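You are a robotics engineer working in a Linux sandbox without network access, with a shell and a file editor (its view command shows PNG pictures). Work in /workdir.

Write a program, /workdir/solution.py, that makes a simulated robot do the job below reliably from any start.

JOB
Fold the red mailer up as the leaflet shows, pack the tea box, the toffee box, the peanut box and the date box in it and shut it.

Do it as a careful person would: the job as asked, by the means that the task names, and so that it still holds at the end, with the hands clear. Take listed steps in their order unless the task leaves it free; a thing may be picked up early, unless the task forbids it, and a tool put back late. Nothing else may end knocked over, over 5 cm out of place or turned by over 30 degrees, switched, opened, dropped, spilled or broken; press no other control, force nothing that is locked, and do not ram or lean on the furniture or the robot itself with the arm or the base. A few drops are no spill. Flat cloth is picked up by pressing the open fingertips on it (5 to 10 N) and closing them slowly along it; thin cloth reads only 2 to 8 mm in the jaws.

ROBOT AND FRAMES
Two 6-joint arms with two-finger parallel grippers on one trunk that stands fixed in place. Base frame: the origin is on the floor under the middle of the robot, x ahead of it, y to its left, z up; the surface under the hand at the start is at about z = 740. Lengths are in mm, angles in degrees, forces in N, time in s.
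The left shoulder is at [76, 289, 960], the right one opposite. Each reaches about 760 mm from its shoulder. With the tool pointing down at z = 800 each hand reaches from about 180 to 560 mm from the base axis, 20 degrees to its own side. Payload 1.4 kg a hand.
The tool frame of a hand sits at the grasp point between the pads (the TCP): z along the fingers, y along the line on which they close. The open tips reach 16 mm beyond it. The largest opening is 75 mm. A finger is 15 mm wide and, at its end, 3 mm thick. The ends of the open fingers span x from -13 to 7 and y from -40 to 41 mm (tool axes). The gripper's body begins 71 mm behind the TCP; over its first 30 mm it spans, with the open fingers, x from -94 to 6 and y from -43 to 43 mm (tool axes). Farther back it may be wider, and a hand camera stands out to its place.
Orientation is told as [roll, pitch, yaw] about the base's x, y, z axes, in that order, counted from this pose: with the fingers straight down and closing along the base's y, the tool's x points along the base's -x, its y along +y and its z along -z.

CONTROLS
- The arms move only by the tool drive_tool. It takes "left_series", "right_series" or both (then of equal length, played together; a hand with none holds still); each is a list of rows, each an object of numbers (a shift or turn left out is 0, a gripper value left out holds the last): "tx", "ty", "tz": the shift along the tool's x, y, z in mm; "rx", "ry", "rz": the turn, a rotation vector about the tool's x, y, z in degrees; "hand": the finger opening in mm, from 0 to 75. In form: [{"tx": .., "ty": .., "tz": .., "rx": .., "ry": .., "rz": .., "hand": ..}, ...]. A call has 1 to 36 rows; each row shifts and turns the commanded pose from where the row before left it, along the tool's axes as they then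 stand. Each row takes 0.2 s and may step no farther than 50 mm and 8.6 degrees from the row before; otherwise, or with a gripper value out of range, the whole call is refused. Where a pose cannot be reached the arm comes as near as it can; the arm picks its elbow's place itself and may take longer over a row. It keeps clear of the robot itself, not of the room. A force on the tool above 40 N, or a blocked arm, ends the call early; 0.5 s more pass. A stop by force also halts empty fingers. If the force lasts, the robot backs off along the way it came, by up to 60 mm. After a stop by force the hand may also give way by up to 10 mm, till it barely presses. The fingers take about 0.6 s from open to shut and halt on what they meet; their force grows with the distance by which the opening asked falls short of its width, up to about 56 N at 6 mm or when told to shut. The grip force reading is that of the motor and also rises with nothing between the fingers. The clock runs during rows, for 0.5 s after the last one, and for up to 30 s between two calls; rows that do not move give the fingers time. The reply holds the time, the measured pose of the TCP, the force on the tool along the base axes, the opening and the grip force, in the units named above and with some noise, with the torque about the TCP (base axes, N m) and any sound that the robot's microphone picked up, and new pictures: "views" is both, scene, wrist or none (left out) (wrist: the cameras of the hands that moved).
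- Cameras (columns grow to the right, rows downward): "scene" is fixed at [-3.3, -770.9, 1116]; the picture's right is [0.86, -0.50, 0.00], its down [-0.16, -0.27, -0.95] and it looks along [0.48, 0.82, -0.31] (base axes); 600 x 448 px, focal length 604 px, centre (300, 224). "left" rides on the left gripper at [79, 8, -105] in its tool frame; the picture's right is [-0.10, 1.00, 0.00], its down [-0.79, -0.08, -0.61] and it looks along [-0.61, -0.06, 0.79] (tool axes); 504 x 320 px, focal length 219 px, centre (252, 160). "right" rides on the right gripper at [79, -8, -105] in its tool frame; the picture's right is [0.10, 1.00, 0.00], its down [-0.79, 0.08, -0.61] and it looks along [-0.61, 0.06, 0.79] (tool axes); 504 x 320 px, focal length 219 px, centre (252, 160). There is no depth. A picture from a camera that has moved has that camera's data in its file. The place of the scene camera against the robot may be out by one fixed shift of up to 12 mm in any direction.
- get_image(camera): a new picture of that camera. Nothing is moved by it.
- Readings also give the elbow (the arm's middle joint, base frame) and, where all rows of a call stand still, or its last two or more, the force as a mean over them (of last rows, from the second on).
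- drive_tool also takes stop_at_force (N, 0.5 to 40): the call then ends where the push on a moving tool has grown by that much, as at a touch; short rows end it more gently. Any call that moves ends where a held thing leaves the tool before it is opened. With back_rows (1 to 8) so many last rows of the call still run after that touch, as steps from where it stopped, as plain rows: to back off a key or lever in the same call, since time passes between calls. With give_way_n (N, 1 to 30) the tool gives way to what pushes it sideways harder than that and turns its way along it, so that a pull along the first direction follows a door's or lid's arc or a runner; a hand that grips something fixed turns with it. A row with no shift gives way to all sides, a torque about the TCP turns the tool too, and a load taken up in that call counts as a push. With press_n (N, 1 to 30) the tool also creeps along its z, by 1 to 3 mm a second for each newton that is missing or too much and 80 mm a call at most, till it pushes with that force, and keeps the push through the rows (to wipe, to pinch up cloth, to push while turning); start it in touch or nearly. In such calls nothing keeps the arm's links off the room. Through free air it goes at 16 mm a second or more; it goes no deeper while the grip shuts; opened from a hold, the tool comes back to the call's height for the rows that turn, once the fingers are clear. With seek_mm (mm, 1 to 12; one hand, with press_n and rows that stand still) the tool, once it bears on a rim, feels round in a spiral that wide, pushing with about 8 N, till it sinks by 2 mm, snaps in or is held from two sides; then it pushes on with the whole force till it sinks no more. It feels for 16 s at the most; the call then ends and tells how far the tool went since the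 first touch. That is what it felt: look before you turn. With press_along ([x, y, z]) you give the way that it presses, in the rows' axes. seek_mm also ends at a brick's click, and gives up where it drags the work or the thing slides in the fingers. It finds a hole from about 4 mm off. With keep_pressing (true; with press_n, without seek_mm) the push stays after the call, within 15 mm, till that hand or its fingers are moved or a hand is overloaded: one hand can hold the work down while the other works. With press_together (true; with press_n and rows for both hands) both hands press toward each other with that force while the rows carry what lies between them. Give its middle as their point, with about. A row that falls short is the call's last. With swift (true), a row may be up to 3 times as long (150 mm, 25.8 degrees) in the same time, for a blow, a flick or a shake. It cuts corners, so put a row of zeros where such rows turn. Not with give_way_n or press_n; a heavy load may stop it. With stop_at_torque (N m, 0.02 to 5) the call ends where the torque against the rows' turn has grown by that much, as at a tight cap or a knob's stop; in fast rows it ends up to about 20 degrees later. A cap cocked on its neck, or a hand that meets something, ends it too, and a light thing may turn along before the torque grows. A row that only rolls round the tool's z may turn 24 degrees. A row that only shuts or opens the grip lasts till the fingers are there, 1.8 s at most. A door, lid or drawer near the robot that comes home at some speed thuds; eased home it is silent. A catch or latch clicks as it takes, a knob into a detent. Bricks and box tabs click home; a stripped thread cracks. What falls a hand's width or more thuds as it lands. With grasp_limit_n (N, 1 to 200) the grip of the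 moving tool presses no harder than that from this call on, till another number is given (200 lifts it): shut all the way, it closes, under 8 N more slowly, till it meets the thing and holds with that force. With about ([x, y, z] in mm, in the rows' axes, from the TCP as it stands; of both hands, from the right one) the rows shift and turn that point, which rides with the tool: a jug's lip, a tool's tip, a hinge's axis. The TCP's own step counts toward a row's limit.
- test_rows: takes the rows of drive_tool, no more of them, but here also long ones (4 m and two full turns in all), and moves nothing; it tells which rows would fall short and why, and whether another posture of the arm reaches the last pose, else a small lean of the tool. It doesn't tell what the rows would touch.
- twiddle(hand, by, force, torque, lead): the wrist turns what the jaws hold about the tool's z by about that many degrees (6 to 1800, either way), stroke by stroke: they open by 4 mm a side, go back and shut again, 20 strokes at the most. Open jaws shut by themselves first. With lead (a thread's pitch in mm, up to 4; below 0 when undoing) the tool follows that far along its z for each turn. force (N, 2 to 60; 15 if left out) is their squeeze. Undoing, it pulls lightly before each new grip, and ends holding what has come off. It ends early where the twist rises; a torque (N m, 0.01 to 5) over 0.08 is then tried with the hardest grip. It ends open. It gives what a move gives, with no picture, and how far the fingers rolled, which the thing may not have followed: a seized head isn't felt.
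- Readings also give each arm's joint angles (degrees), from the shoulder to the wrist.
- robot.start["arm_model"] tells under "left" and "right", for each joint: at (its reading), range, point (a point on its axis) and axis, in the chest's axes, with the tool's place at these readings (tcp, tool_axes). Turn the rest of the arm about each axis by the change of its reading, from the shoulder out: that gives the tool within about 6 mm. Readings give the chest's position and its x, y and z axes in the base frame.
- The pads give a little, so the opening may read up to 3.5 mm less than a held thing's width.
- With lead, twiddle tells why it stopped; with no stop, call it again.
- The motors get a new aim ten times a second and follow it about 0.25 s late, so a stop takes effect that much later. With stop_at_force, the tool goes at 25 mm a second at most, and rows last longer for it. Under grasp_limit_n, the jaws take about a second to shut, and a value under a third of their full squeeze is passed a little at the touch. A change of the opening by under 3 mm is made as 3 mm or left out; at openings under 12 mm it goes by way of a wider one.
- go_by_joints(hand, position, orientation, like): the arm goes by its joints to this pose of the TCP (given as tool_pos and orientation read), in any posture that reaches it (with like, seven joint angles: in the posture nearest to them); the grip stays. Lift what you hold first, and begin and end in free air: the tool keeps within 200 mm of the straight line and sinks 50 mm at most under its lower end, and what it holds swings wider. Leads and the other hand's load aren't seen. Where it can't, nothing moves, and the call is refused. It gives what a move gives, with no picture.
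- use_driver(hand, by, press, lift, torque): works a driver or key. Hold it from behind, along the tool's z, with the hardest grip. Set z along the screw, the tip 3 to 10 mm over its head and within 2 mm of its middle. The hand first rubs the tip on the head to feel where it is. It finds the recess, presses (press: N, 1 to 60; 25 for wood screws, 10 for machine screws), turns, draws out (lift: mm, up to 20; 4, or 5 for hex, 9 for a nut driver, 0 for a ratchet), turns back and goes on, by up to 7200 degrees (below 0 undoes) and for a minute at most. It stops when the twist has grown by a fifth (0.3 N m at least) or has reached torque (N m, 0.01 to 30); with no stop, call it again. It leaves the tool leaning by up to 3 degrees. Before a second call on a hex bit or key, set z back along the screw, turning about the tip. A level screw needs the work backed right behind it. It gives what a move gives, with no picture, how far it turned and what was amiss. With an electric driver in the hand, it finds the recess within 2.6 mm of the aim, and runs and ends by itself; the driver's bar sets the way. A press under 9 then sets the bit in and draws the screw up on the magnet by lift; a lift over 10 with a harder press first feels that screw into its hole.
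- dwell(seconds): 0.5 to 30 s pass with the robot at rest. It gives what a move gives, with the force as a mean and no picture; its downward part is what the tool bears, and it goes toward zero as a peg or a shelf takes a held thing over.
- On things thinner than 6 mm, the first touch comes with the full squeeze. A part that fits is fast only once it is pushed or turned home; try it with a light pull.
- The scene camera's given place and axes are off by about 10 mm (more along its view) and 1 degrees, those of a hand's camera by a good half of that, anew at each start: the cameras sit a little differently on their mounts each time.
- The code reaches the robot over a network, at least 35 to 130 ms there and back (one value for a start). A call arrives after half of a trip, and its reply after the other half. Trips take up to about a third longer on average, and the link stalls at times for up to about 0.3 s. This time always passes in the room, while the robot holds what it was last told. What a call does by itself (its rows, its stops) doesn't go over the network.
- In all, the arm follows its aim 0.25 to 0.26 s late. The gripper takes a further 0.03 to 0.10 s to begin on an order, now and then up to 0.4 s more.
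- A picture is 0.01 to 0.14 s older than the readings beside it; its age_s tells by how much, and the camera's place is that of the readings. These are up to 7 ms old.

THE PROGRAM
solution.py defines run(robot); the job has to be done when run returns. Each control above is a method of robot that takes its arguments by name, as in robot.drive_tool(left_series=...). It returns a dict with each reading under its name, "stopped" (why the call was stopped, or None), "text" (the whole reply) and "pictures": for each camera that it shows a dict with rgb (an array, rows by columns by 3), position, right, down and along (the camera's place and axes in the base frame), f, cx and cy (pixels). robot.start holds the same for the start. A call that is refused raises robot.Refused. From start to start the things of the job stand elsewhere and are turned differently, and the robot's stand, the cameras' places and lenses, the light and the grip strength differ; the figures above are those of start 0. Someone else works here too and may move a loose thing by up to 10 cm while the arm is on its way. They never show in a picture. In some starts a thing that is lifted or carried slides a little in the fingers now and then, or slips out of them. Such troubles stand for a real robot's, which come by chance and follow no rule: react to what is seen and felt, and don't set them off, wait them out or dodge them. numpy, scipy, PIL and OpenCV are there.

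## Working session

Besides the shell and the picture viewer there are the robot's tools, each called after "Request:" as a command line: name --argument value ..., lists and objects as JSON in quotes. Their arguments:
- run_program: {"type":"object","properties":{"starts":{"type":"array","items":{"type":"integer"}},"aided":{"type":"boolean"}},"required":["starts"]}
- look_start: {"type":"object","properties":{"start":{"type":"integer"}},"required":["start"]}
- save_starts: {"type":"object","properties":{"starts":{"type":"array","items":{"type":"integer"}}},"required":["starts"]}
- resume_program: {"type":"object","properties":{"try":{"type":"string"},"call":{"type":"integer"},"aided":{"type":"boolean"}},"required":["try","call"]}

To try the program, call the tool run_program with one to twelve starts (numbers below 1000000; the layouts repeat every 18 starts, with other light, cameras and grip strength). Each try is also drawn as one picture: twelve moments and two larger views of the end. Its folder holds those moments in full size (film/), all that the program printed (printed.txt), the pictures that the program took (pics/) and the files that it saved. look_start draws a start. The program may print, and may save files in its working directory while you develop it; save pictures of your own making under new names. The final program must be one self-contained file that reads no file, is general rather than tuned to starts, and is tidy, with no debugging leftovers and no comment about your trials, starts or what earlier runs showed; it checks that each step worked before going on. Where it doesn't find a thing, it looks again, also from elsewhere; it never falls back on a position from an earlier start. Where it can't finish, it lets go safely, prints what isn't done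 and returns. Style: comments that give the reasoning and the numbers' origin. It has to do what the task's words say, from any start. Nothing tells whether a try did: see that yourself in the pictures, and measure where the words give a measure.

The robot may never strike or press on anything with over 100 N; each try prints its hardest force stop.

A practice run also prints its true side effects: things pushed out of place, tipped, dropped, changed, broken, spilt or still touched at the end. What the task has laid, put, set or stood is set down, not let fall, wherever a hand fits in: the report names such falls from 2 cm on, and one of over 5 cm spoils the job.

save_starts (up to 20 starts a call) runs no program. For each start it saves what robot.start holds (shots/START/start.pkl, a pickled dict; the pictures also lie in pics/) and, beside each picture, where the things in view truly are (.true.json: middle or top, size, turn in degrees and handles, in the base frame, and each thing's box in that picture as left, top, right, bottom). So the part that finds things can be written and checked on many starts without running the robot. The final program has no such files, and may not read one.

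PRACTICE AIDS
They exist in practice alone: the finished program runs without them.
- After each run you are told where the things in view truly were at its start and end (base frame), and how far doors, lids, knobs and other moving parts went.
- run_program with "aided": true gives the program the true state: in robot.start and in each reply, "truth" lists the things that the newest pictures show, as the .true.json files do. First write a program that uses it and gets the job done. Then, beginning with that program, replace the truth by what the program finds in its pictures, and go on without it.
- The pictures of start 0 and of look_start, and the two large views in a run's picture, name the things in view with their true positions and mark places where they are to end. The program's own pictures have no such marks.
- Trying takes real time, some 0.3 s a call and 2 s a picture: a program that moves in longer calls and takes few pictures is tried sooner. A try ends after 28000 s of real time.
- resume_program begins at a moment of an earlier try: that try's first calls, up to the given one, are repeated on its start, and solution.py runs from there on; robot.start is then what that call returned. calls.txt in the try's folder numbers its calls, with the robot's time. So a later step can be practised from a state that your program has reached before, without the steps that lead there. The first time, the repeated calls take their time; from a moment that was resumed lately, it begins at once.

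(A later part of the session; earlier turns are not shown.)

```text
truly, at the start (base frame, mm): red mailer middle [460.0, 101.0, 741.0], turned 113.0 degrees; tea box middle [343.0, 415.0, 749.0], turned -173.0 degrees; red mailer inside top [456.0, 99.0, 743.0], turned 113.0 degrees; toffee box middle [287.0, 275.0, 749.0], turned -175.0 degrees; peanut box middle [343.0, -175.0, 749.0], turned -19.0 degrees; date box middle [540.0, -212.0, 749.0], turned 86.0 degrees; red mailer tuck flap middle [240.0, 7.0, 741.0], turned to -0.0 degrees (shut 90.0, open 0.0); red mailer left lid wing middle [351.0, -59.0, 741.0], turned to 0.0 degrees (shut 90.0, open 0.0); red mailer lid middle [311.0, 37.0, 741.0], turned to -0.0 degrees (shut 90.0, open 0.0); red mailer right inner wall middle [385.0, 276.0, 741.0], turned to -0.0 degrees (shut 90.0, open 0.0); red mailer right back ear middle [342.0, 173.0, 741.0], turned to 0.0 degrees (shut 90.0, open 0.0); red mailer right wall top middle [398.0, 246.0, 741.0], turned to -0.0 degrees (shut 90.0, open 0.0); red mailer left back ear middle [430.0, -34.0, 741.0], turned to 0.0 degrees (shut 90.0, open 0.0); red mailer back wall middle [384.0, 69.0, 741.0], turned to -0.0 degrees (shut 90.0, open 0.0); red mailer right outer wall middle [411.0, 215.0, 741.0], turned to -0.0 degrees (shut 90.0, open 0.0); red mailer right lid wing middle [270.0, 133.0, 741.0], turned to 0.0 degrees (shut 90.0, open 0.0)
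truly, at the end (base frame, mm): red mailer right wall top middle [400.0, -93.0, 803.0], turned to 88.1 degrees (shut 90.0, open 0.0); red mailer left wall top middle [389.0, 87.0, 803.0], turned to 84.1 degrees (shut 90.0, open 0.0); red mailer right outer wall middle [400.0, -96.0, 772.0], turned to 89.5 degrees (shut 90.0, open 0.0); red mailer right lid wing middle [401.0, -84.0, 778.0], turned to 91.5 degrees (shut 90.0, open 0.0); red mailer left outer wall middle [389.0, 90.0, 772.0], turned to 89.6 degrees (shut 90.0, open 0.0); red mailer left lid wing middle [391.0, 78.0, 778.0], turned to 92.7 degrees (shut 90.0, open 0.0); red mailer right inner wall middle [399.0, -89.0, 773.0], turned to 91.2 degrees (shut 90.0, open 0.0); red mailer left inner wall middle [389.0, 83.0, 774.0], turned to 95.2 degrees (shut 90.0, open 0.0); red mailer lid middle [395.0, -3.0, 800.0], turned to 91.5 degrees (shut 90.0, open 0.0); red mailer back wall middle [445.0, 0.0, 772.0], turned to 91.2 degrees (shut 90.0, open 0.0); red mailer front wall middle [343.0, -6.0, 772.0], turned to 89.3 degrees (shut 90.0, open 0.0)
truly, parts that move: red mailer tuck flap turns from 90 (shut) to 0 (open) degrees: -0 at the start, -3.1 to 128 on the way, 88.1 at the end; red mailer left lid wing turns from 90 (shut) to 0 (open) degrees: 0 at the start, 0 to 172 on the way, 92.7 at the end; red mailer lid turns from 90 (shut) to 0 (open) degrees: -0 at the start, -20 to 91.5 on the way, 91.5 at the end; red mailer right inner wall turns from 90 (shut) to 0 (open) degrees: -0 at the start, -0 to 110.6 on the way, 91.2 at the end; red mailer right back ear turns from 90 (shut) to 0 (open) degrees: 0 at the start, -26.6 to 152.1 on the way, 89.4 at the end; red mailer right wall top turns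 from 90 (shut) to 0 (open) degrees: -0 at the start, -0 to 98 on the way, 88.1 at the end; red mailer left back ear turns from 90 (shut) to 0 (open) degrees: 0 at the start, -26.6 to 154.1 on the way, 89.4 at the end; red mailer back wall turns from 90 (shut) to 0 (open) degrees: -0 at the start, -0 to 130.7 on the way, 91.2 at the end
The mailer is folded, packed and shut.

start 1018: the program ran to its end; ended at 848 s after 471 calls; force stops 0; side effects: none; picture: runs/065_start1018/film.png
truly, at the start (base frame, mm): red mailer middle [464.0, -81.0, 741.0], turned 134.0 degrees; tea box middle [518.0, 118.0, 749.0], turned -41.0 degrees; red mailer inside top [461.0, -84.0, 743.0], turned 134.0 degrees; toffee box middle [416.0, 333.0, 749.0], turned 175.0 degrees; peanut box middle [510.0, -301.0, 749.0], turned 158.0 degrees; date box middle [419.0, -402.0, 749.0], turned 177.0 degrees; red mailer lid middle [348.0, -195.0, 741.0], turned to -0.0 degrees (shut 90.0, open 0.0); red mailer right inner wall middle [330.0, 55.0, 741.0], turned to -0.0 degrees (shut 90.0, open 0.0); red mailer right wall top middle [353.0, 31.0, 741.0], turned to -0.0 degrees (shut 90.0, open 0.0); red mailer back wall middle [405.0, -139.0, 741.0], turned to -0.0 degrees (shut 90.0, open 0.0); red mailer tuck flap middle [293.0, -249.0, 741.0], turned to -0.0 degrees (shut 90.0, open 0.0); red mailer right lid wing middle [275.0, -121.0, 741.0], turned to 0.0 degrees (shut 90.0, open 0.0); red mailer right outer wall middle [377.0, 7.0, 741.0], turned to -0.0 degrees (shut 90.0, open 0.0); red mailer left lid wing middle [421.0, -270.0, 741.0], turned to 0.0 degrees (shut 90.0, open 0.0); red mailer right front ear middle [443.0, 55.0, 741.0], turned to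 -0.0 degrees (shut 90.0, open 0.0); red mailer right back ear middle [328.0, -58.0, 741.0], turned to 0.0 degrees (shut 90.0, open 0.0)
truly, at the end (base frame, mm): red mailer left wall top middle [394.0, 111.0, 803.0], turned to 83.4 degrees (shut 90.0, open 0.0); red mailer right wall top middle [406.0, -69.0, 803.0], turned to 79.8 degrees (shut 90.0, open 0.0); red mailer left lid wing middle [396.0, 102.0, 778.0], turned to 91.8 degrees (shut 90.0, open 0.0); red mailer left outer wall middle [394.0, 115.0, 772.0], turned to 89.6 degrees (shut 90.0, open 0.0); red mailer left inner wall middle [394.0, 107.0, 774.0], turned to 95.8 degrees (shut 90.0, open 0.0); red mailer right outer wall middle [406.0, -72.0, 772.0], turned to 89.6 degrees (shut 90.0, open 0.0); red mailer right lid wing middle [406.0, -59.0, 778.0], turned to 93.0 degrees (shut 90.0, open 0.0); red mailer right inner wall middle [405.0, -65.0, 774.0], turned to 99.4 degrees (shut 90.0, open 0.0); red mailer lid middle [400.0, 21.0, 800.0], turned to 91.5 degrees (shut 90.0, open 0.0); red mailer back wall middle [451.0, 25.0, 772.0], turned to 91.2 degrees (shut 90.0, open 0.0); red mailer front wall middle [348.0, 18.0, 772.0], turned to 89.3 degrees (shut 90.0, open 0.0); leaflet middle [809.0, -100.0, 873.0], turned -98.0 degrees
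truly, parts that move: red mailer lid turns from 90 (shut) to 0 (open) degrees: -0 at the start, -23 to 91.5 on the way, 91.5 at the end; red mailer right inner wall turns from 90 (shut) to 0 (open) degrees: -0 at the start, -0 to 109.3 on the way, 99.4 at the end; red mailer right wall top turns from 90 (shut) to 0 (open) degrees: -0 at the start, -0.1 to 98.4 on the way, 79.8 at the end; red mailer back wall turns from 90 (shut) to 0 (open) degrees: -0 at the start, -0 to 147.4 on the way, 91.2 at the end; red mailer tuck flap turns from 90 (shut) to 0 (open) degrees: -0 at the start, -2 to 131 on the way, 88.1 at the end; red mailer right lid wing turns from 90 (shut) to 0 (open) degrees: 0 at the start, 0 to 172 on the way, 93 at the end; red mailer right outer wall turns from 90 (shut) to 0 (open) degrees: -0 at the start, -0 to 90.5 on the way, 89.6 at the end; red mailer left lid wing turns from 90 (shut) to 0 (open) degrees: 0 at the start, 0 to 172 on the way, 91.8 at the end
The mailer is folded, packed and shut.

start 1020: the program ran to its end; ended at 783 s after 448 calls; force stops 0; side effects: none; picture: runs/065_start1020/film.png
truly, at the start (base frame, mm): red mailer middle [471.0, -69.0, 741.0], turned -64.0 degrees; tea box middle [452.0, 321.0, 749.0], turned 129.0 degrees; red mailer inside top [475.0, -68.0, 743.0], turned -64.0 degrees; toffee box middle [686.0, 220.0, 749.0], turned 27.0 degrees; peanut box middle [328.0, -327.0, 749.0], turned 25.0 degrees; date box middle [444.0, -396.0, 749.0], turned 141.0 degrees; red mailer left inner wall middle [389.0, 103.0, 741.0], turned to -0.0 degrees (shut 90.0, open 0.0); red mailer left wall top middle [403.0, 73.0, 741.0], turned to -0.0 degrees (shut 90.0, open 0.0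); red mailer front wall middle [397.0, -105.0, 741.0], turned to 0.0 degrees (shut 90.0, open 0.0); red mailer left front ear middle [350.0, -3.0, 741.0], turned to -0.0 degrees (shut 90.0, open 0.0); red mailer left outer wall middle [417.0, 43.0, 741.0], turned to -0.0 degrees (shut 90.0, open 0.0); red mailer right front ear middle [447.0, -206.0, 741.0], turned to -0.0 degrees (shut 90.0, open 0.0); red mailer left back ear middle [495.0, 67.0, 741.0], turned to 0.0 degrees (shut 90.0, open 0.0); red mailer right outer wall middle [524.0, -181.0, 741.0], turned to -0.0 degrees (shut 90.0, open 0.0); red mailer right wall top middle [539.0, -212.0, 741.0], turned to -0.0 degrees (shut 90.0, open 0.0); red mailer left lid wing middle [573.0, 95.0, 741.0], turned to 0.0 degrees (shut 90.0, open 0.0)
truly, at the end (base frame, mm): red mailer left wall top middle [398.0, 90.0, 803.0], turned to 84.6 degrees (shut 90.0, open 0.0); red mailer right wall top middle [409.0, -90.0, 803.0], turned to 81.9 degrees (shut 90.0, open 0.0); red mailer left outer wall middle [398.0, 93.0, 772.0], turned to 89.6 degrees (shut 90.0, open 0.0); red mailer left lid wing middle [400.0, 81.0, 778.0], turned to 91.8 degrees (shut 90.0, open 0.0); red mailer left inner wall middle [398.0, 86.0, 773.0], turned to 94.7 degrees (shut 90.0, open 0.0); red mailer right outer wall middle [410.0, -93.0, 772.0], turned to 89.6 degrees (shut 90.0, open 0.0); red mailer right lid wing middle [410.0, -81.0, 778.0], turned to 91.3 degrees (shut 90.0, open 0.0); red mailer right inner wall middle [409.0, -86.0, 774.0], turned to 97.4 degrees (shut 90.0, open 0.0); red mailer lid middle [404.0, 0.0, 800.0], turned to 91.5 degrees (shut 90.0, open 0.0); red mailer back wall middle [454.0, 3.0, 772.0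], turned to 91.2 degrees (shut 90.0, open 0.0); red mailer front wall middle [352.0, -3.0, 772.0], turned to 89.3 degrees (shut 90.0, open 0.0); leaflet middle [840.0, -212.0, 873.0], turned -108.0 degrees
truly, parts that move: red mailer left inner wall turns from 90 (shut) to 0 (open) degrees: -0 at the start, -0 to 106.6 on the way, 94.7 at the end; red mailer left wall top turns from 90 (shut) to 0 (open) degrees: -0 at the start, -0.2 to 94 on the way, 84.6 at the end; red mailer front wall turns from 90 (shut) to 0 (open) degrees: 0 at the start, 0 to 146.2 on the way, 89.3 at the end; red mailer left front ear turns from 90 (shut) to 0 (open) degrees: -0 at the start, -21.7 to 158.7 on the way, 89.4 at the end; red mailer left outer wall turns from 90 (shut) to 0 (open) degrees: -0 at the start, -0.1 to 90.5 on the way, 89.6 at the end; red mailer right front ear turns from 90 (shut) to 0 (open) degrees: -0 at the start, -21.7 to 156.5 on the way, 89.4 at the end; red mailer left back ear turns from 90 (shut) to 0 (open) degrees: 0 at the start, -24.8 to 160.1 on the way, 89.4 at the end; red mailer right outer wall turns from 90 (shut) to 0 (open) degrees: -0 at the start, -0 to 90.5 on the way, 89.6 at the end
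The mailer is folded, packed and shut.

start 1022: the program ran to its end; ended at 770 s after 445 calls; force stops 0; side effects: none; picture: runs/065_start1022/film.png
truly, at the start (base frame, mm): red mailer middle [356.0, -9.0, 741.0], turned -88.0 degrees; tea box middle [311.0, 315.0, 749.0], turned -131.0 degrees; red mailer inside top [360.0, -9.0, 743.0], turned -88.0 degrees; toffee box middle [400.0, 381.0, 749.0], turned -79.0 degrees; peanut box middle [467.0, -283.0, 749.0], turned -171.0 degrees; date box middle [592.0, -320.0, 749.0], turned 107.0 degrees; red mailer left inner wall middle [350.0, 182.0, 741.0], turned to -0.0 degrees (shut 90.0, open 0.0); red mailer left wall top middle [351.0, 149.0, 741.0], turned to -0.0 degrees (shut 90.0, open 0.0); red mailer left outer wall middle [352.0, 115.0, 741.0], turned to -0.0 degrees (shut 90.0, open 0.0); red mailer right front ear middle [278.0, -124.0, 741.0], turned to -0.0 degrees (shut 90.0, open 0.0); red mailer left front ear middle [272.0, 101.0, 741.0], turned to -0.0 degrees (shut 90.0, open 0.0); red mailer right outer wall middle [359.0, -133.0, 741.0], turned to -0.0 degrees (shut 90.0, open 0.0); red mailer left back ear middle [433.0, 106.0, 741.0], turned to 0.0 degrees (shut 90.0, open 0.0); red mailer right wall top middle [360.0, -167.0, 741.0], turned to -0.0 degrees (shut 90.0, open 0.0); red mailer right inner wall middle [361.0, -200.0, 741.0], turned to -0.0 degrees (shut 90.0, open 0.0); red mailer front wall middle [274.0, -11.0, 741.0], turned to 0.0 degrees (shut 90.0, open 0.0)
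truly, at the end (base frame, mm): red mailer left wall top middle [398.0, 91.0, 803.0], turned to 83.5 degrees (shut 90.0, open 0.0); red mailer right wall top middle [413.0, -89.0, 803.0], turned to 85.6 degrees (shut 90.0, open 0.0); red mailer left lid wing middle [400.0, 82.0, 778.0], turned to 92.5 degrees (shut 90.0, open 0.0); red mailer left outer wall middle [398.0, 94.0, 772.0], turned to 89.6 degrees (shut 90.0, open 0.0); red mailer left inner wall middle [398.0, 87.0, 774.0], turned to 95.8 degrees (shut 90.0, open 0.0); red mailer right outer wall middle [413.0, -92.0, 772.0], turned to 89.6 degrees (shut 90.0, open 0.0); red mailer right lid wing middle [414.0, -80.0, 778.0], turned to 92.0 degrees (shut 90.0, open 0.0); red mailer right inner wall middle [413.0, -85.0, 773.0], turned to 93.7 degrees (shut 90.0, open 0.0); red mailer lid middle [406.0, 1.0, 800.0], turned to 91.5 degrees (shut 90.0, open 0.0); red mailer back wall middle [456.0, 5.0, 772.0], turned to 91.2 degrees (shut 90.0, open 0.0); red mailer front wall middle [354.0, -3.0, 772.0], turned to 89.3 degrees (shut 90.0, open 0.0); leaflet middle [794.0, 9.0, 873.0], turned -89.0 degrees
truly, parts that move: red mailer left inner wall turns from 90 (shut) to 0 (open) degrees: -0 at the start, -0 to 107.3 on the way, 95.8 at the end; red mailer left wall top turns from 90 (shut) to 0 (open) degrees: -0 at the start, -0.1 to 92.3 on the way, 83.5 at the end; red mailer left outer wall turns from 90 (shut) to 0 (open) degrees: -0 at the start, -0.2 to 90.5 on the way, 89.6 at the end; red mailer right front ear turns from 90 (shut) to 0 (open) degrees: -0 at the start, -16.2 to 158.8 on the way, 89.5 at the end; red mailer left front ear turns from 90 (shut) to 0 (open) degrees: -0 at the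 start, -16.2 to 157.5 on the way, 89.5 at the end; red mailer right outer wall turns from 90 (shut) to 0 (open) degrees: -0 at the start, -0 to 90.5 on the way, 89.6 at the end; red mailer left back ear turns from 90 (shut) to 0 (open) degrees: 0 at the start, -26.3 to 161 on the way, 89.4 at the end; red mailer right wall top turns from 90 (shut) to 0 (open) degrees: -0 at the start, -0 to 98.2 on the way, 85.6 at the end
The mailer is folded, packed and shut.

start 1023: the program ran to its end; ended at 807 s after 452 calls; force stops 0; side effects: none; picture: runs/065_start1023/film.png
truly, at the start (base frame, mm): red mailer middle [403.0, -84.0, 741.0], turned -141.0 degrees; tea box middle [497.0, 267.0, 749.0], turned -179.0 degrees; red mailer inside top [406.0, -87.0, 743.0], turned -141.0 degrees; toffee box middle [556.0, 178.0, 749.0], turned 63.0 degrees; peanut box middle [411.0, -455.0, 749.0], turned -38.0 degrees; date box middle [619.0, -356.0, 749.0], turned -42.0 degrees; red mailer right back ear middle [366.0, -217.0, 741.0], turned to 0.0 degrees (shut 90.0, open 0.0); red mailer right wall top middle [280.0, -183.0, 741.0], turned to -0.0 degrees (shut 90.0, open 0.0); red mailer right outer wall middle [306.0, -162.0, 741.0], turned to -0.0 degrees (shut 90.0, open 0.0); red mailer right inner wall middle [254.0, -204.0, 741.0], turned to -0.0 degrees (shut 90.0, open 0.0); red mailer right lid wing middle [423.0, -276.0, 741.0], turned to 0.0 degrees (shut 90.0, open 0.0); red mailer right front ear middle [265.0, -92.0, 741.0], turned to -0.0 degrees (shut 90.0, open 0.0); red mailer back wall middle [454.0, -148.0, 741.0], turned to -0.0 degrees (shut 90.0, open 0.0); red mailer lid middle [505.0, -211.0, 741.0], turned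 to -0.0 degrees (shut 90.0, open 0.0); red mailer front wall middle [352.0, -21.0, 741.0], turned to 0.0 degrees (shut 90.0, open 0.0); red mailer left front ear middle [440.0, 49.0, 741.0], turned to -0.0 degrees (shut 90.0, open 0.0)
truly, at the end (base frame, mm): red mailer right wall top middle [412.0, -90.0, 803.0], turned to 83.4 degrees (shut 90.0, open 0.0); red mailer left wall top middle [405.0, 90.0, 803.0], turned to 83.0 degrees (shut 90.0, open 0.0); red mailer right outer wall middle [412.0, -94.0, 772.0], turned to 89.6 degrees (shut 90.0, open 0.0); red mailer right lid wing middle [413.0, -81.0, 778.0], turned to 92.6 degrees (shut 90.0, open 0.0); red mailer left lid wing middle [407.0, 81.0, 778.0], turned to 91.8 degrees (shut 90.0, open 0.0); red mailer left outer wall middle [405.0, 93.0, 772.0], turned to 89.6 degrees (shut 90.0, open 0.0); red mailer right inner wall middle [412.0, -87.0, 774.0], turned to 95.9 degrees (shut 90.0, open 0.0); red mailer left inner wall middle [405.0, 86.0, 774.0], turned to 96.2 degrees (shut 90.0, open 0.0); red mailer lid middle [409.0, 0.0, 800.0], turned to 91.5 degrees (shut 90.0, open 0.0); red mailer back wall middle [460.0, 2.0, 772.0], turned to 91.2 degrees (shut 90.0, open 0.0); red mailer front wall middle [357.0, -2.0, 772.0], turned to 89.3 degrees (shut 90.0, open 0.0); leaflet middle [821.0, -112.0, 873.0], turned -105.0 degrees
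truly, parts that move: red mailer right back ear turns from 90 (shut) to 0 (open) degrees: 0 at the start, -27.4 to 160 on the way, 89.5 at the end; red mailer right wall top turns from 90 (shut) to 0 (open) degrees: -0 at the start, -0 to 98.4 on the way, 83.4 at the end; red mailer right outer wall turns from 90 (shut) to 0 (open) degrees: -0 at the start, -0 to 90.4 on the way, 89.6 at the end; red mailer right inner wall turns from 90 (shut) to 0 (open) degrees: -0 at the start, -0 to 110.8 on the way, 95.9 at the end; red mailer right lid wing turns from 90 (shut) to 0 (open) degrees: 0 at the start, 0 to 172 on the way, 92.6 at the end; red mailer right front ear turns from 90 (shut) to 0 (open) degrees: -0 at the start, -21.2 to 157.2 on the way, 89.5 at the end; red mailer back wall turns from 90 (shut) to 0 (open) degrees: -0 at the start, -0 to 147.8 on the way, 91.2 at the end; red mailer lid turns from 90 (shut) to 0 (open) degrees: -0 at the start, -22.2 to 91.5 on the way, 91.5 at the end
The mailer is folded, packed and shut.

start 1024: the program ran to its end; ended at 880 s after 500 calls; force stops 0; side effects: none; picture: runs/065_start1024/film.png
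truly, at the start (base frame, mm): red mailer middle [448.0, -56.0, 741.0], turned 69.0 degrees; tea box middle [563.0, 438.0, 749.0], turned 158.0 degrees; red mailer inside top [444.0, -55.0, 743.0], turned 69.0 degrees; toffee box middle [367.0, 236.0, 749.0], turned -69.0 degrees; peanut box middle [486.0, -289.0, 749.0], turned 75.0 degrees; date box middle [584.0, -190.0, 749.0], turned -29.0 degrees; red mailer left inner wall middle [379.0, -234.0, 741.0], turned to -0.0 degrees (shut 90.0, open 0.0); red mailer left wall top middle [391.0, -204.0, 741.0], turned to -0.0 degrees (shut 90.0, open 0.0); red mailer left outer wall middle [403.0, -172.0, 741.0], turned to -0.0 degrees (shut 90.0, open 0.0); red mailer left back ear middle [332.0, -132.0, 741.0], turned to 0.0 degrees (shut 90.0, open 0.0); red mailer left front ear middle [482.0, -190.0, 741.0], turned to -0.0 degrees (shut 90.0, open 0.0); red mailer right lid wing middle [333.0, 99.0, 741.0], turned to 0.0 degrees (shut 90.0, open 0.0); red mailer left lid wing middle [258.0, -95.0, 741.0], turned to 0.0 degrees (shut 90.0, open 0.0)
truly, at the end (base frame, mm): red mailer right wall top middle [424.0, -90.0, 803.0], turned to 87.6 degrees (shut 90.0, open 0.0); red mailer left wall top middle [413.0, 90.0, 803.0], turned to 87.6 degrees (shut 90.0, open 0.0); red mailer right outer wall middle [424.0, -93.0, 772.0], turned to 89.6 degrees (shut 90.0, open 0.0); red mailer right lid wing middle [425.0, -82.0, 778.0], turned to 90.6 degrees (shut 90.0, open 0.0); red mailer left outer wall middle [413.0, 93.0, 772.0], turned to 89.5 degrees (shut 90.0, open 0.0); red mailer left lid wing middle [415.0, 81.0, 778.0], turned to 92.1 degrees (shut 90.0, open 0.0); red mailer right inner wall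 middle [424.0, -86.0, 773.0], turned to 91.7 degrees (shut 90.0, open 0.0); red mailer left inner wall middle [414.0, 86.0, 773.0], turned to 91.7 degrees (shut 90.0, open 0.0); red mailer lid middle [419.0, 0.0, 800.0], turned to 91.5 degrees (shut 90.0, open 0.0); red mailer back wall middle [470.0, 3.0, 772.0], turned to 91.2 degrees (shut 90.0, open 0.0); red mailer front wall middle [367.0, -3.0, 772.0], turned to 89.3 degrees (shut 90.0, open 0.0); leaflet middle [825.0, -73.0, 873.0], turned -91.0 degrees
truly, parts that move: red mailer left inner wall turns from 90 (shut) to 0 (open) degrees: -0 at the start, -0.1 to 109.4 on the way, 91.7 at the end; red mailer left wall top turns from 90 (shut) to 0 (open) degrees: -0 at the start, -0 to 92.6 on the way, 87.6 at the end; red mailer left outer wall turns from 90 (shut) to 0 (open) degrees: -0 at the start, -0.3 to 90.5 on the way, 89.5 at the end; red mailer left back ear turns from 90 (shut) to 0 (open) degrees: 0 at the start, -24.7 to 162.3 on the way, 89.4 at the end; red mailer left front ear turns from 90 (shut) to 0 (open) degrees: -0 at the start, -21.5 to 154 on the way, 89.4 at the end; red mailer right lid wing turns from 90 (shut) to 0 (open) degrees: 0 at the start, 0 to 172 on the way, 90.6 at the end; red mailer left lid wing turns from 90 (shut) to 0 (open) degrees: 0 at the start, 0 to 172 on the way, 92.1 at the end; red mailer right back ear turns from 90 (shut) to 0 (open) degrees: 0 at the start, -24.7 to 169.6 on the way, 89.5 at the end
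Looking for the peanut box again: right hand out of reach, approached as far as the arm can
The mailer is folded, packed and shut.
```

```bash
cd /workdir && ls runs/065_start1009/ runs/065_start1009/film | tr '\n' ' ' | cut -c1-400; ls runs/065_start1009/pics | grep -c png; python3 - <<'E'
import glob,cv2,numpy as np
T=[]
for d in sorted(glob.glob('/workdir/runs/065*')):
    L=sorted(glob.glob(d+'/pics/*_left.png')); S=sorted(glob.glob(d+'/pics/*_scene.png'))
    def crop(f,r):
        im=cv2.imread(f); h=cv2.cvtColor(im,cv2.COLOR_BGR2HSV); m=np.uint8(((h[...,0]<7)|(h[...,0]>174))&(h[...,1]>110)); m=cv2.morphologyEx(m,cv2.MORPH_CLOSE,np.ones((5,5)))
        if 'scene' in f: m[:,400:]=0
        n,l,st,c=cv2.connectedComponentsWithStats(m); c=c[1+st[1:,4].argmax()]
        return cv2.resize(cv2.getRectSubPix(im,(r,r),(float(c[0]),float(c[1]))),(200,200))
    t=np.hstack([crop(L[-11 if '1011' in d else -9],150),crop(S[-1],300)]); cv2.putText(t,d[-4:],(3,15),0,.55,(0,255,255),2); T.append(t)
cv2.imwrite('/workdir/tmp/m.png',np.vstack([np.hstack(T[i:i+3]) for i in range(0,12,3)]))
E
```

```text
runs/065_start1009/: calls.txt film film.png pics printed.txt solution.py  runs/065_start1009/film: 00_0s.png 01_39s.png 02_86s.png 03_151s.png 04_196s.png 05_301s.png 06_454s.png 07_527s.png 08_611s.png 09_671s.png 10_768s.png 11_854s.png 
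140
```

View /workdir/tmp/m.png

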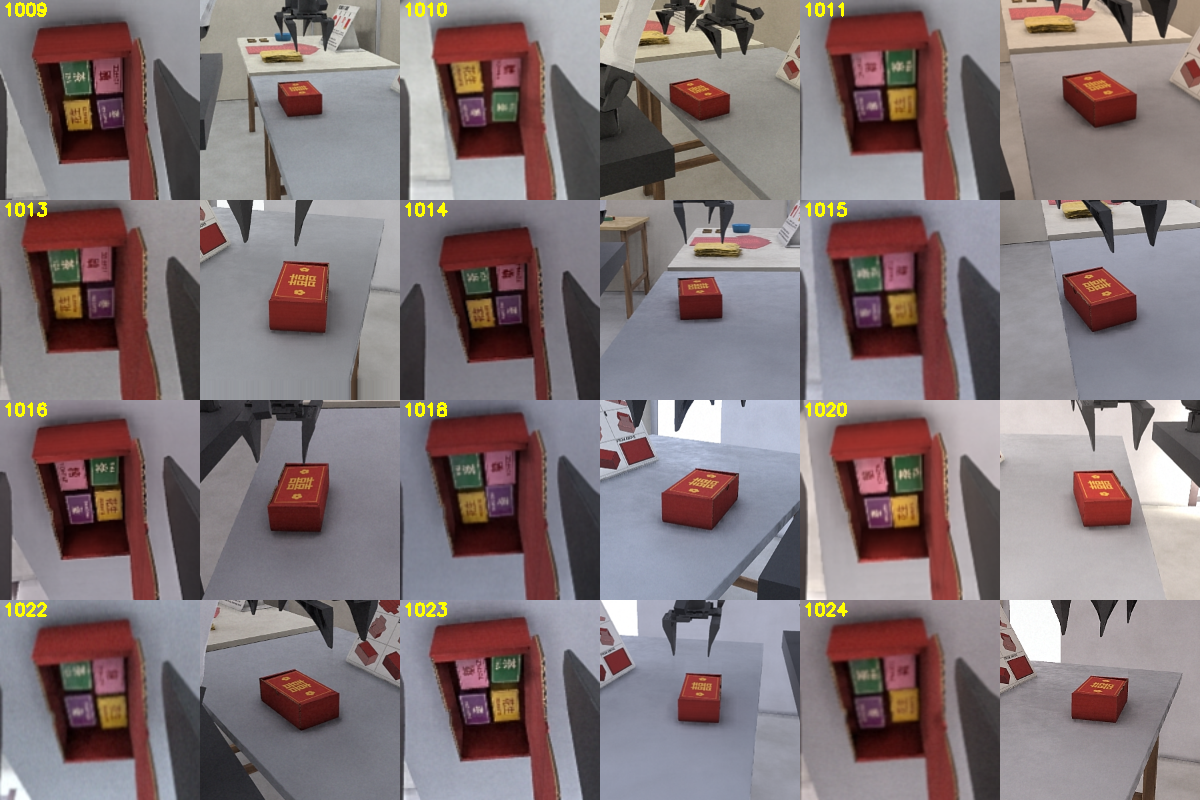

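```bash
cd /workdir && cmp solution.py tmp/final_065.py && python3 - <<'E'
import json,glob
for n in (3,4,5,6,7,10,12,13,14,15,16):
    L=[t for f in glob.glob('/workdir/shots/*/pics/000_*.true.json') if int(f.split('/')[3])%18==n for t in json.load(open(f))['things'] if t['name']=='leaflet']
    print(n,[round(x) for x in L[0]['centre'][:2]]+[round(L[0]['yaw'])] if L else None,end='; ')
E
echo; grep -n -i "reach" runs/065_start1024/calls.txt | cut -c1-160 | head -3; grep -c -i "thud" runs/065*/calls.txt | tr '\n' ' ' | sed 's/runs.065_start//g;s/.calls.txt//g'
```

```text
3 None; 4 None; 5 None; 6 None; 7 None; 10 None; 12 None; 13 None; 14 None; 15 None; 16 None; 
1009:0 1010:0 1011:0 1013:0 1014:0 1015:0 1016:0 1018:0 1020:0 1022:0 1023:0 1024:0 
```

Request:
run_program --starts '[1026,1030,1035,1037,1039,1043]'

```text
start 1026: the program ran to its end; ended at 804 s after 486 calls; force stops 0; side effects: none; picture: runs/066_start1026/film.png
truly, at the start (base frame, mm): red mailer middle [434.0, -33.0, 741.0], turned -116.0 degrees; tea box middle [622.0, 195.0, 749.0], turned 154.0 degrees; red mailer inside top [438.0, -34.0, 743.0], turned -116.0 degrees; toffee box middle [391.0, 245.0, 749.0], turned -84.0 degrees; peanut box middle [538.0, -379.0, 749.0], turned 90.0 degrees; date box middle [623.0, -273.0, 749.0], turned -30.0 degrees; red mailer left front ear middle [412.0, 104.0, 741.0], turned to -0.0 degrees (shut 90.0, open 0.0); red mailer front wall middle [361.0, 4.0, 741.0], turned to 0.0 degrees (shut 90.0, open 0.0); red mailer left outer wall middle [489.0, 78.0, 741.0], turned to -0.0 degrees (shut 90.0, open 0.0); red mailer left wall top middle [504.0, 109.0, 741.0], turned to -0.0 degrees (shut 90.0, open 0.0);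 red mailer right front ear middle [312.0, -98.0, 741.0], turned to -0.0 degrees (shut 90.0, open 0.0); red mailer left inner wall middle [519.0, 138.0, 741.0], turned to -0.0 degrees (shut 90.0, open 0.0); red mailer left back ear middle [556.0, 32.0, 741.0], turned to 0.0 degrees (shut 90.0, open 0.0); red mailer right outer wall middle [379.0, -144.0, 741.0], turned to -0.0 degrees (shut 90.0, open 0.0); red mailer back wall middle [508.0, -69.0, 741.0], turned to -0.0 degrees (shut 90.0, open 0.0); red mailer right wall top middle [364.0, -174.0, 741.0], turned to -0.0 degrees (shut 90.0, open 0.0)
truly, at the end (base frame, mm): red mailer right wall top middle [391.0, -80.0, 803.0], turned to 85.2 degrees (shut 90.0, open 0.0); red mailer left wall top middle [374.0, 100.0, 803.0], turned to 86.6 degrees (shut 90.0, open 0.0); red mailer right outer wall middle [392.0, -83.0, 772.0], turned to 89.6 degrees (shut 90.0, open 0.0); red mailer right lid wing middle [392.0, -71.0, 778.0], turned to 91.3 degrees (shut 90.0, open 0.0); red mailer left lid wing middle [376.0, 91.0, 778.0], turned to 91.7 degrees (shut 90.0, open 0.0); red mailer left outer wall middle [374.0, 103.0, 772.0], turned to 89.6 degrees (shut 90.0, open 0.0); red mailer right inner wall middle [391.0, -76.0, 773.0], turned to 94.1 degrees (shut 90.0, open 0.0); red mailer left inner wall middle [375.0, 96.0, 773.0], turned to 92.7 degrees (shut 90.0, open 0.0); red mailer lid middle [383.0, 10.0, 800.0], turned to 91.5 degrees (shut 90.0, open 0.0); red mailer back wall middle [433.0, 15.0, 772.0], turned to 91.2 degrees (shut 90.0, open 0.0); red mailer front wall middle [331.0, 5.0, 772.0], turned to 89.3 degrees (shut 90.0, open 0.0)
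truly, parts that move: red mailer left front ear turns from 90 (shut) to 0 (open) degrees: -0 at the start, -16.6 to 154.6 on the way, 89.4 at the end; red mailer front wall turns from 90 (shut) to 0 (open) degrees: 0 at the start, 0 to 144.1 on the way, 89.3 at the end; red mailer left outer wall turns from 90 (shut) to 0 (open) degrees: -0 at the start, -0.1 to 90.5 on the way, 89.6 at the end; red mailer left wall top turns from 90 (shut) to 0 (open) degrees: -0 at the start, -0.1 to 94.9 on the way, 86.6 at the end; red mailer right front ear turns from 90 (shut) to 0 (open) degrees: -0 at the start, -16.6 to 159.6 on the way, 89.5 at the end; red mailer left inner wall turns from 90 (shut) to 0 (open) degrees: -0 at the start, -0.1 to 107 on the way, 92.7 at the end; red mailer left back ear turns from 90 (shut) to 0 (open) degrees: 0 at the start, -27.8 to 153.2 on the way, 89.4 at the end; red mailer right outer wall turns from 90 (shut) to 0 (open) degrees: -0 at the start, -0 to 90.4 on the way, 89.6 at the end
Looking for the date box again: the date box lies otherwise than planned
The mailer is folded, packed and shut.

start 1030: the program ran to its end; ended at 782 s after 443 calls; force stops 0; side effects: none; picture: runs/066_start1030/film.png
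truly, at the start (base frame, mm): red mailer middle [457.0, -67.0, 741.0], turned -80.0 degrees; tea box middle [487.0, 401.0, 749.0], turned -152.0 degrees; red mailer inside top [461.0, -67.0, 743.0], turned -80.0 degrees; toffee box middle [437.0, 235.0, 749.0], turned 126.0 degrees; peanut box middle [382.0, -335.0, 749.0], turned 51.0 degrees; date box middle [505.0, -340.0, 749.0], turned 153.0 degrees; red mailer right front ear middle [398.0, -192.0, 741.0], turned to -0.0 degrees (shut 90.0, open 0.0); red mailer front wall middle [377.0, -82.0, 741.0], turned to 0.0 degrees (shut 90.0, open 0.0); red mailer right outer wall middle [480.0, -189.0, 741.0], turned to -0.0 degrees (shut 90.0, open 0.0); red mailer right wall top middle [486.0, -223.0, 741.0], turned to -0.0 degrees (shut 90.0, open 0.0); red mailer right inner wall middle [492.0, -255.0, 741.0], turned to -0.0 degrees (shut 90.0, open 0.0); red mailer left front ear middle [358.0, 29.0, 741.0], turned to -0.0 degrees (shut 90.0, open 0.0); red mailer right back ear middle [557.0, -163.0, 742.0], turned to -0.0 degrees (shut 90.0, open 0.0); red mailer back wall middle [538.0, -53.0, 742.0], turned to 0.0 degrees (shut 90.0, open 0.0); red mailer left outer wall middle [435.0, 55.0, 741.0], turned to -0.0 degrees (shut 90.0, open 0.0); red mailer left wall top middle [429.0, 88.0, 741.0], turned to -0.0 degrees (shut 90.0, open 0.0)
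truly, at the end (base frame, mm): red mailer right wall top middle [404.0, -86.0, 803.0], turned to 83.2 degrees (shut 90.0, open 0.0); red mailer left wall top middle [392.0, 94.0, 803.0], turned to 82.0 degrees (shut 90.0, open 0.0); red mailer right outer wall middle [404.0, -89.0, 772.0], turned to 89.6 degrees (shut 90.0, open 0.0); red mailer right lid wing middle [405.0, -77.0, 778.0], turned to 91.9 degrees (shut 90.0, open 0.0); red mailer right inner wall middle [404.0, -82.0, 774.0], turned to 96.1 degrees (shut 90.0, open 0.0); red mailer left lid wing middle [394.0, 85.0, 778.0], turned to 92.2 degrees (shut 90.0, open 0.0); red mailer left outer wall middle [391.0, 97.0, 772.0], turned to 89.6 degrees (shut 90.0, open 0.0); red mailer left inner wall middle [392.0, 90.0, 774.0], turned to 97.3 degrees (shut 90.0, open 0.0); red mailer lid middle [398.0, 4.0, 800.0], turned to 91.4 degrees (shut 90.0, open 0.0); red mailer back wall middle [449.0, 8.0, 772.0], turned to 91.2 degrees (shut 90.0, open 0.0); red mailer front wall middle [346.0, 1.0, 772.0], turned to 89.2 degrees (shut 90.0, open 0.0); leaflet middle [828.0, -56.0, 873.0], turned -98.0 degrees
truly, parts that move: red mailer right front ear turns from 90 (shut) to 0 (open) degrees: -0 at the start, -18.6 to 151.6 on the way, 89.5 at the end; red mailer front wall turns from 90 (shut) to 0 (open) degrees: 0 at the start, 0 to 145 on the way, 89.2 at the end; red mailer right outer wall turns from 90 (shut) to 0 (open) degrees: -0 at the start, -0 to 90.4 on the way, 89.6 at the end; red mailer right wall top turns from 90 (shut) to 0 (open) degrees: -0 at the start, -0 to 98.8 on the way, 83.2 at the end; red mailer right inner wall turns from 90 (shut) to 0 (open) degrees: -0 at the start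, -0 to 106.6 on the way, 96.1 at the end; red mailer left front ear turns from 90 (shut) to 0 (open) degrees: -0 at the start, -18.6 to 150.2 on the way, 89.5 at the end; red mailer right back ear turns from 90 (shut) to 0 (open) degrees: -0 at the start, -24.4 to 160.1 on the way, 89.4 at the end; red mailer back wall turns from 90 (shut) to 0 (open) degrees: 0 at the start, 0 to 146.8 on the way, 91.2 at the end
The mailer is folded, packed and shut.

start 1035: the program ran to its end; ended at 808 s after 475 calls; force stops 0; side effects: none; picture: runs/066_start1035/film.png
truly, at the start (base frame, mm): red mailer middle [378.0, -16.0, 741.0], turned -99.0 degrees; tea box middle [537.0, 165.0, 749.0], turned -163.0 degrees; red mailer inside top [382.0, -17.0, 743.0], turned -99.0 degrees; toffee box middle [404.0, 340.0, 749.0], turned 132.0 degrees; peanut box middle [458.0, -345.0, 749.0], turned -135.0 degrees; date box middle [596.0, -315.0, 749.0], turned -150.0 degrees; red mailer right inner wall middle [349.0, -204.0, 741.0], turned to -0.0 degrees (shut 90.0, open 0.0); red mailer right wall top middle [354.0, -172.0, 741.0], turned to -0.0 degrees (shut 90.0, open 0.0); red mailer left inner wall middle [408.0, 173.0, 741.0], turned to -0.0 degrees (shut 90.0, open 0.0); red mailer left wall top middle [403.0, 140.0, 741.0], turned to -0.0 degrees (shut 90.0, open 0.0); red mailer right outer wall middle [359.0, -138.0, 741.0], turned to -0.0 degrees (shut 90.0, open 0.0); red mailer left outer wall middle [397.0, 107.0, 741.0], turned to -0.0 degrees (shut 90.0, open 0.0); red mailer left front ear middle [316.0, 108.0, 741.0], turned to -0.0 degrees (shut 90.0, open 0.0); red mailer right front ear middle [281.0, -115.0, 741.0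], turned to -0.0 degrees (shut 90.0, open 0.0); red mailer right back ear middle [441.0, -139.0, 741.0], turned to 0.0 degrees (shut 90.0, open 0.0); red mailer left back ear middle [475.0, 83.0, 741.0], turned to 0.0 degrees (shut 90.0, open 0.0)
truly, at the end (base frame, mm): red mailer left wall top middle [400.0, 88.0, 803.0], turned to 81.1 degrees (shut 90.0, open 0.0); red mailer right wall top middle [416.0, -92.0, 803.0], turned to 80.6 degrees (shut 90.0, open 0.0); red mailer left lid wing middle [402.0, 79.0, 778.0], turned to 92.3 degrees (shut 90.0, open 0.0); red mailer left outer wall middle [399.0, 91.0, 772.0], turned to 89.6 degrees (shut 90.0, open 0.0); red mailer left inner wall middle [400.0, 84.0, 774.0], turned to 98.2 degrees (shut 90.0, open 0.0); red mailer right outer wall middle [416.0, -95.0, 772.0], turned to 89.6 degrees (shut 90.0, open 0.0); red mailer right lid wing middle [416.0, -84.0, 778.0], turned to 90.2 degrees (shut 90.0, open 0.0); red mailer right inner wall middle [415.0, -88.0, 774.0], turned to 98.6 degrees (shut 90.0, open 0.0); red mailer lid middle [408.0, -2.0, 800.0], turned to 91.5 degrees (shut 90.0, open 0.0); red mailer back wall middle [458.0, 2.0, 772.0], turned to 91.2 degrees (shut 90.0, open 0.0); red mailer front wall middle [356.0, -7.0, 772.0], turned to 89.3 degrees (shut 90.0, open 0.0)
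truly, parts that move: red mailer right inner wall turns from 90 (shut) to 0 (open) degrees: -0 at the start, -0 to 103.4 on the way, 98.6 at the end; red mailer right wall top turns from 90 (shut) to 0 (open) degrees: -0 at the start, -0 to 98.1 on the way, 80.6 at the end; red mailer left inner wall turns from 90 (shut) to 0 (open) degrees: -0 at the start, -0 to 111.2 on the way, 98.2 at the end; red mailer left wall top turns from 90 (shut) to 0 (open) degrees: -0 at the start, -0.2 to 92.4 on the way, 81.1 at the end; red mailer right outer wall turns from 90 (shut) to 0 (open) degrees: -0 at the start, -0 to 90.5 on the way, 89.6 at the end; red mailer left outer wall turns from 90 (shut) to 0 (open) degrees: -0 at the start, -0.2 to 90.4 on the way, 89.6 at the end; red mailer left front ear turns from 90 (shut) to 0 (open) degrees: -0 at the start, -13.4 to 154 on the way, 89.5 at the end; red mailer right front ear turns from 90 (shut) to 0 (open) degrees: -0 at the start, -13.4 to 156.4 on the way, 89.5 at the end
Looking for the date box again: the date box lies otherwise than planned
The mailer is folded, packed and shut.

start 1037: the program ran to its end; ended at 817 s after 471 calls; force stops 0; side effects: none; picture: runs/066_start1037/film.png
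truly, at the start (base frame, mm): red mailer middle [482.0, -96.0, 741.0], turned -99.0 degrees; tea box middle [613.0, 77.0, 749.0], turned 170.0 degrees; red mailer inside top [486.0, -97.0, 743.0], turned -99.0 degrees; toffee box middle [579.0, 267.0, 749.0], turned 152.0 degrees; peanut box middle [468.0, -405.0, 749.0], turned 161.0 degrees; date box middle [683.0, -311.0, 749.0], turned -23.0 degrees; red mailer right front ear middle [384.0, -194.0, 741.0], turned to -0.0 degrees (shut 90.0, open 0.0); red mailer left front ear middle [421.0, 28.0, 741.0], turned to -0.0 degrees (shut 90.0, open 0.0); red mailer right outer wall middle [462.0, -219.0, 741.0], turned to -0.0 degrees (shut 90.0, open 0.0); red mailer right wall top middle [456.0, -252.0, 741.0], turned to -0.0 degrees (shut 90.0, open 0.0); red mailer right inner wall middle [451.0, -285.0, 741.0], turned to -0.0 degrees (shut 90.0, open 0.0); red mailer front wall middle [402.0, -83.0, 741.0], turned to 0.0 degrees (shut 90.0, open 0.0); red mailer left wall top middle [508.0, 59.0, 741.0], turned to -0.0 degrees (shut 90.0, open 0.0); red mailer left outer wall middle [502.0, 26.0, 741.0], turned to -0.0 degrees (shut 90.0, open 0.0); red mailer left inner wall middle [513.0, 92.0, 741.0], turned to -0.0 degrees (shut 90.0, open 0.0); red mailer right back ear middle [543.0, -220.0, 741.0], turned to 0.0 degrees (shut 90.0, open 0.0)
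truly, at the end (base frame, mm): red mailer left wall top middle [377.0, 91.0, 803.0], turned to 86.6 degrees (shut 90.0, open 0.0); red mailer right wall top middle [395.0, -89.0, 803.0], turned to 85.6 degrees (shut 90.0, open 0.0); red mailer left lid wing middle [379.0, 82.0, 778.0], turned to 92.1 degrees (shut 90.0, open 0.0); red mailer left outer wall middle [376.0, 94.0, 772.0], turned to 89.6 degrees (shut 90.0, open 0.0); red mailer left inner wall middle [377.0, 87.0, 773.0], turned to 92.7 degrees (shut 90.0, open 0.0); red mailer right lid wing middle [395.0, -80.0, 778.0], turned to 90.6 degrees (shut 90.0, open 0.0); red mailer right outer wall middle [395.0, -92.0, 772.0], turned to 89.6 degrees (shut 90.0, open 0.0); red mailer right inner wall middle [395.0, -85.0, 773.0], turned to 93.7 degrees (shut 90.0, open 0.0); red mailer lid middle [386.0, 1.0, 800.0], turned to 91.5 degrees (shut 90.0, open 0.0); red mailer back wall middle [437.0, 6.0, 772.0], turned to 91.1 degrees (shut 90.0, open 0.0); red mailer front wall middle [334.0, -4.0, 772.0], turned to 89.3 degrees (shut 90.0, open 0.0)
truly, parts that move: red mailer right front ear turns from 90 (shut) to 0 (open) degrees: -0 at the start, -16.9 to 156.8 on the way, 89.5 at the end; red mailer left front ear turns from 90 (shut) to 0 (open) degrees: -0 at the start, -16.9 to 157.9 on the way, 89.4 at the end; red mailer right outer wall turns from 90 (shut) to 0 (open) degrees: -0 at the start, -0 to 90.4 on the way, 89.6 at the end; red mailer right wall top turns from 90 (shut) to 0 (open) degrees: -0 at the start, -0.1 to 97.8 on the way, 85.6 at the end; red mailer right inner wall turns from 90 (shut) to 0 (open) degrees: -0 at the start, -0 to 109.3 on the way, 93.7 at the end; red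 mailer front wall turns from 90 (shut) to 0 (open) degrees: 0 at the start, 0 to 144.2 on the way, 89.3 at the end; red mailer left wall top turns from 90 (shut) to 0 (open) degrees: -0 at the start, -0.1 to 96.6 on the way, 86.6 at the end; red mailer left outer wall turns from 90 (shut) to 0 (open) degrees: -0 at the start, -0.1 to 90.4 on the way, 89.6 at the end
The mailer is folded, packed and shut.

start 1039: the program ran to its end; ended at 764 s after 448 calls; force stops 0; side effects: none; picture: runs/066_start1039/film.png
truly, at the start (base frame, mm): red mailer middle [404.0, 20.0, 741.0], turned -63.0 degrees; tea box middle [422.0, 319.0, 749.0], turned -82.0 degrees; red mailer inside top [408.0, 22.0, 743.0], turned -63.0 degrees; toffee box middle [558.0, 332.0, 749.0], turned -69.0 degrees; peanut box middle [356.0, -188.0, 749.0], turned -45.0 degrees; date box middle [386.0, -398.0, 749.0], turned 111.0 degrees; red mailer left wall top middle [333.0, 161.0, 741.0], turned to -0.0 degrees (shut 90.0, open 0.0); red mailer left inner wall middle [318.0, 190.0, 741.0], turned to -0.0 degrees (shut 90.0, open 0.0); red mailer left outer wall middle [348.0, 131.0, 741.0], turned to -0.0 degrees (shut 90.0, open 0.0); red mailer left front ear middle [281.0, 84.0, 741.0], turned to -0.0 degrees (shut 90.0, open 0.0); red mailer left back ear middle [425.0, 157.0, 741.0], turned to 0.0 degrees (shut 90.0, open 0.0); red mailer front wall middle [331.0, -17.0, 741.0], turned to 0.0 degrees (shut 90.0, open 0.0); red mailer right front ear middle [384.0, -117.0, 741.0], turned to -0.0 degrees (shut 90.0, open 0.0); red mailer back wall middle [477.0, 58.0, 741.0], turned to -0.0 degrees (shut 90.0, open 0.0); red mailer left lid wing middle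 [502.0, 187.0, 741.0], turned to 0.0 degrees (shut 90.0, open 0.0); red mailer right outer wall middle [461.0, -90.0, 741.0], turned to -0.0 degrees (shut 90.0, open 0.0)
truly, at the end (base frame, mm): red mailer left wall top middle [398.0, 96.0, 803.0], turned to 83.6 degrees (shut 90.0, open 0.0); red mailer right wall top middle [406.0, -84.0, 803.0], turned to 83.7 degrees (shut 90.0, open 0.0); red mailer left lid wing middle [400.0, 87.0, 778.0], turned to 91.5 degrees (shut 90.0, open 0.0); red mailer left outer wall middle [398.0, 99.0, 772.0], turned to 89.6 degrees (shut 90.0, open 0.0); red mailer left inner wall middle [398.0, 92.0, 774.0], turned to 95.7 degrees (shut 90.0, open 0.0); red mailer right outer wall middle [406.0, -88.0, 772.0], turned to 89.6 degrees (shut 90.0, open 0.0); red mailer right lid wing middle [407.0, -76.0, 778.0], turned to 90.2 degrees (shut 90.0, open 0.0); red mailer right inner wall middle [406.0, -80.0, 774.0], turned to 95.6 degrees (shut 90.0, open 0.0); red mailer lid middle [402.0, 6.0, 800.0], turned to 91.5 degrees (shut 90.0, open 0.0); red mailer back wall middle [453.0, 8.0, 772.0], turned to 91.2 degrees (shut 90.0, open 0.0); red mailer front wall middle [350.0, 3.0, 772.0], turned to 89.3 degrees (shut 90.0, open 0.0)
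truly, parts that move: red mailer left wall top turns from 90 (shut) to 0 (open) degrees: -0 at the start, -0.2 to 96.4 on the way, 83.6 at the end; red mailer left inner wall turns from 90 (shut) to 0 (open) degrees: -0 at the start, -0 to 111.1 on the way, 95.7 at the end; red mailer left outer wall turns from 90 (shut) to 0 (open) degrees: -0 at the start, -0.2 to 90.4 on the way, 89.6 at the end; red mailer left front ear turns from 90 (shut) to 0 (open) degrees: -0 at the start, -22.1 to 158.4 on the way, 89.5 at the end; red mailer left back ear turns from 90 (shut) to 0 (open) degrees: 0 at the start, -27.8 to 156.6 on the way, 89.4 at the end; red mailer front wall turns from 90 (shut) to 0 (open) degrees: 0 at the start, 0 to 146.3 on the way, 89.3 at the end; red mailer right front ear turns from 90 (shut) to 0 (open) degrees: -0 at the start, -22.1 to 154.2 on the way, 89.4 at the end; red mailer back wall turns from 90 (shut) to 0 (open) degrees: -0 at the start, -0 to 148.3 on the way, 91.2 at the end
The mailer is folded, packed and shut.

start 1043: the program ran to its end; ended at 821 s after 461 calls; force stops 0; side effects: none; picture: runs/066_start1043/film.png
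truly, at the start (base frame, mm): red mailer middle [432.0, 25.0, 741.0], turned -90.0 degrees; tea box middle [442.0, 459.0, 749.0], turned -10.0 degrees; red mailer inside top [436.0, 25.0, 743.0], turned -90.0 degrees; toffee box middle [561.0, 333.0, 749.0], turned 17.0 degrees; peanut box middle [483.0, -364.0, 749.0], turned -113.0 degrees; date box middle [665.0, -302.0, 749.0], turned 169.0 degrees; red mailer left front ear middle [352.0, 137.0, 741.0], turned to -0.0 degrees (shut 90.0, open 0.0); red mailer left outer wall middle [433.0, 149.0, 741.0], turned to -0.0 degrees (shut 90.0, open 0.0); red mailer front wall middle [351.0, 25.0, 741.0], turned to 0.0 degrees (shut 90.0, open 0.0); red mailer left wall top middle [433.0, 182.0, 741.0], turned to -0.0 degrees (shut 90.0, open 0.0); red mailer left inner wall middle [433.0, 215.0, 741.0], turned to -0.0 degrees (shut 90.0, open 0.0); red mailer left back ear middle [513.0, 137.0, 741.0], turned to 0.0 degrees (shut 90.0, open 0.0); red mailer right front ear middle [351.0, -88.0, 741.0], turned to -0.0 degrees (shut 90.0, open 0.0); red mailer back wall middle [514.0, 24.0, 741.0], turned to -0.0 degrees (shut 90.0, open 0.0); red mailer right outer wall middle [432.0, -99.0, 741.0], turned to -0.0 degrees (shut 90.0, open 0.0); red mailer left lid wing middle [595.0, 128.0, 741.0], turned to 0.0 degrees (shut 90.0, open 0.0)
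truly, at the end (base frame, mm): red mailer right wall top middle [437.0, -67.0, 803.0], turned to 81.7 degrees (shut 90.0, open 0.0); red mailer left wall top middle [412.0, 111.0, 803.0], turned to 82.7 degrees (shut 90.0, open 0.0); red mailer right lid wing middle [437.0, -59.0, 778.0], turned to 91.1 degrees (shut 90.0, open 0.0); red mailer right outer wall middle [437.0, -71.0, 772.0], turned to 89.6 degrees (shut 90.0, open 0.0); red mailer right inner wall middle [436.0, -64.0, 774.0], turned to 97.5 degrees (shut 90.0, open 0.0); red mailer left outer wall middle [411.0, 115.0, 772.0], turned to 89.6 degrees (shut 90.0, open 0.0); red mailer left lid wing middle [414.0, 103.0, 778.0], turned to 90.8 degrees (shut 90.0, open 0.0); red mailer left inner wall middle [412.0, 108.0, 774.0], turned to 96.6 degrees (shut 90.0, open 0.0); red mailer lid middle [425.0, 22.0, 800.0], turned to 91.5 degrees (shut 90.0, open 0.0); red mailer back wall middle [475.0, 29.0, 772.0], turned to 91.2 degrees (shut 90.0, open 0.0); red mailer front wall middle [373.0, 15.0, 772.0], turned to 89.3 degrees (shut 90.0, open 0.0)
truly, parts that move: red mailer left front ear turns from 90 (shut) to 0 (open) degrees: -0 at the start, -10.8 to 151.3 on the way, 89.5 at the end; red mailer left outer wall turns from 90 (shut) to 0 (open) degrees: -0 at the start, -0.1 to 90.4 on the way, 89.6 at the end; red mailer front wall turns from 90 (shut) to 0 (open) degrees: 0 at the start, 0 to 141.6 on the way, 89.3 at the end; red mailer left wall top turns from 90 (shut) to 0 (open) degrees: -0 at the start, -0.1 to 93.6 on the way, 82.7 at the end; red mailer left inner wall turns from 90 (shut) to 0 (open) degrees: -0 at the start, -0 to 110.4 on the way, 96.6 at the end; red mailer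 left back ear turns from 90 (shut) to 0 (open) degrees: 0 at the start, -27.8 to 157.1 on the way, 89.4 at the end; red mailer right front ear turns from 90 (shut) to 0 (open) degrees: -0 at the start, -10.8 to 160.2 on the way, 89.5 at the end; red mailer back wall turns from 90 (shut) to 0 (open) degrees: -0 at the start, -0 to 148.3 on the way, 91.2 at the end
Trying to shut the lid: stopped in row 1 (left hand): the held thing left the tool; the commanded pose is now the measured one
The mailer is folded, packed and shut.
```

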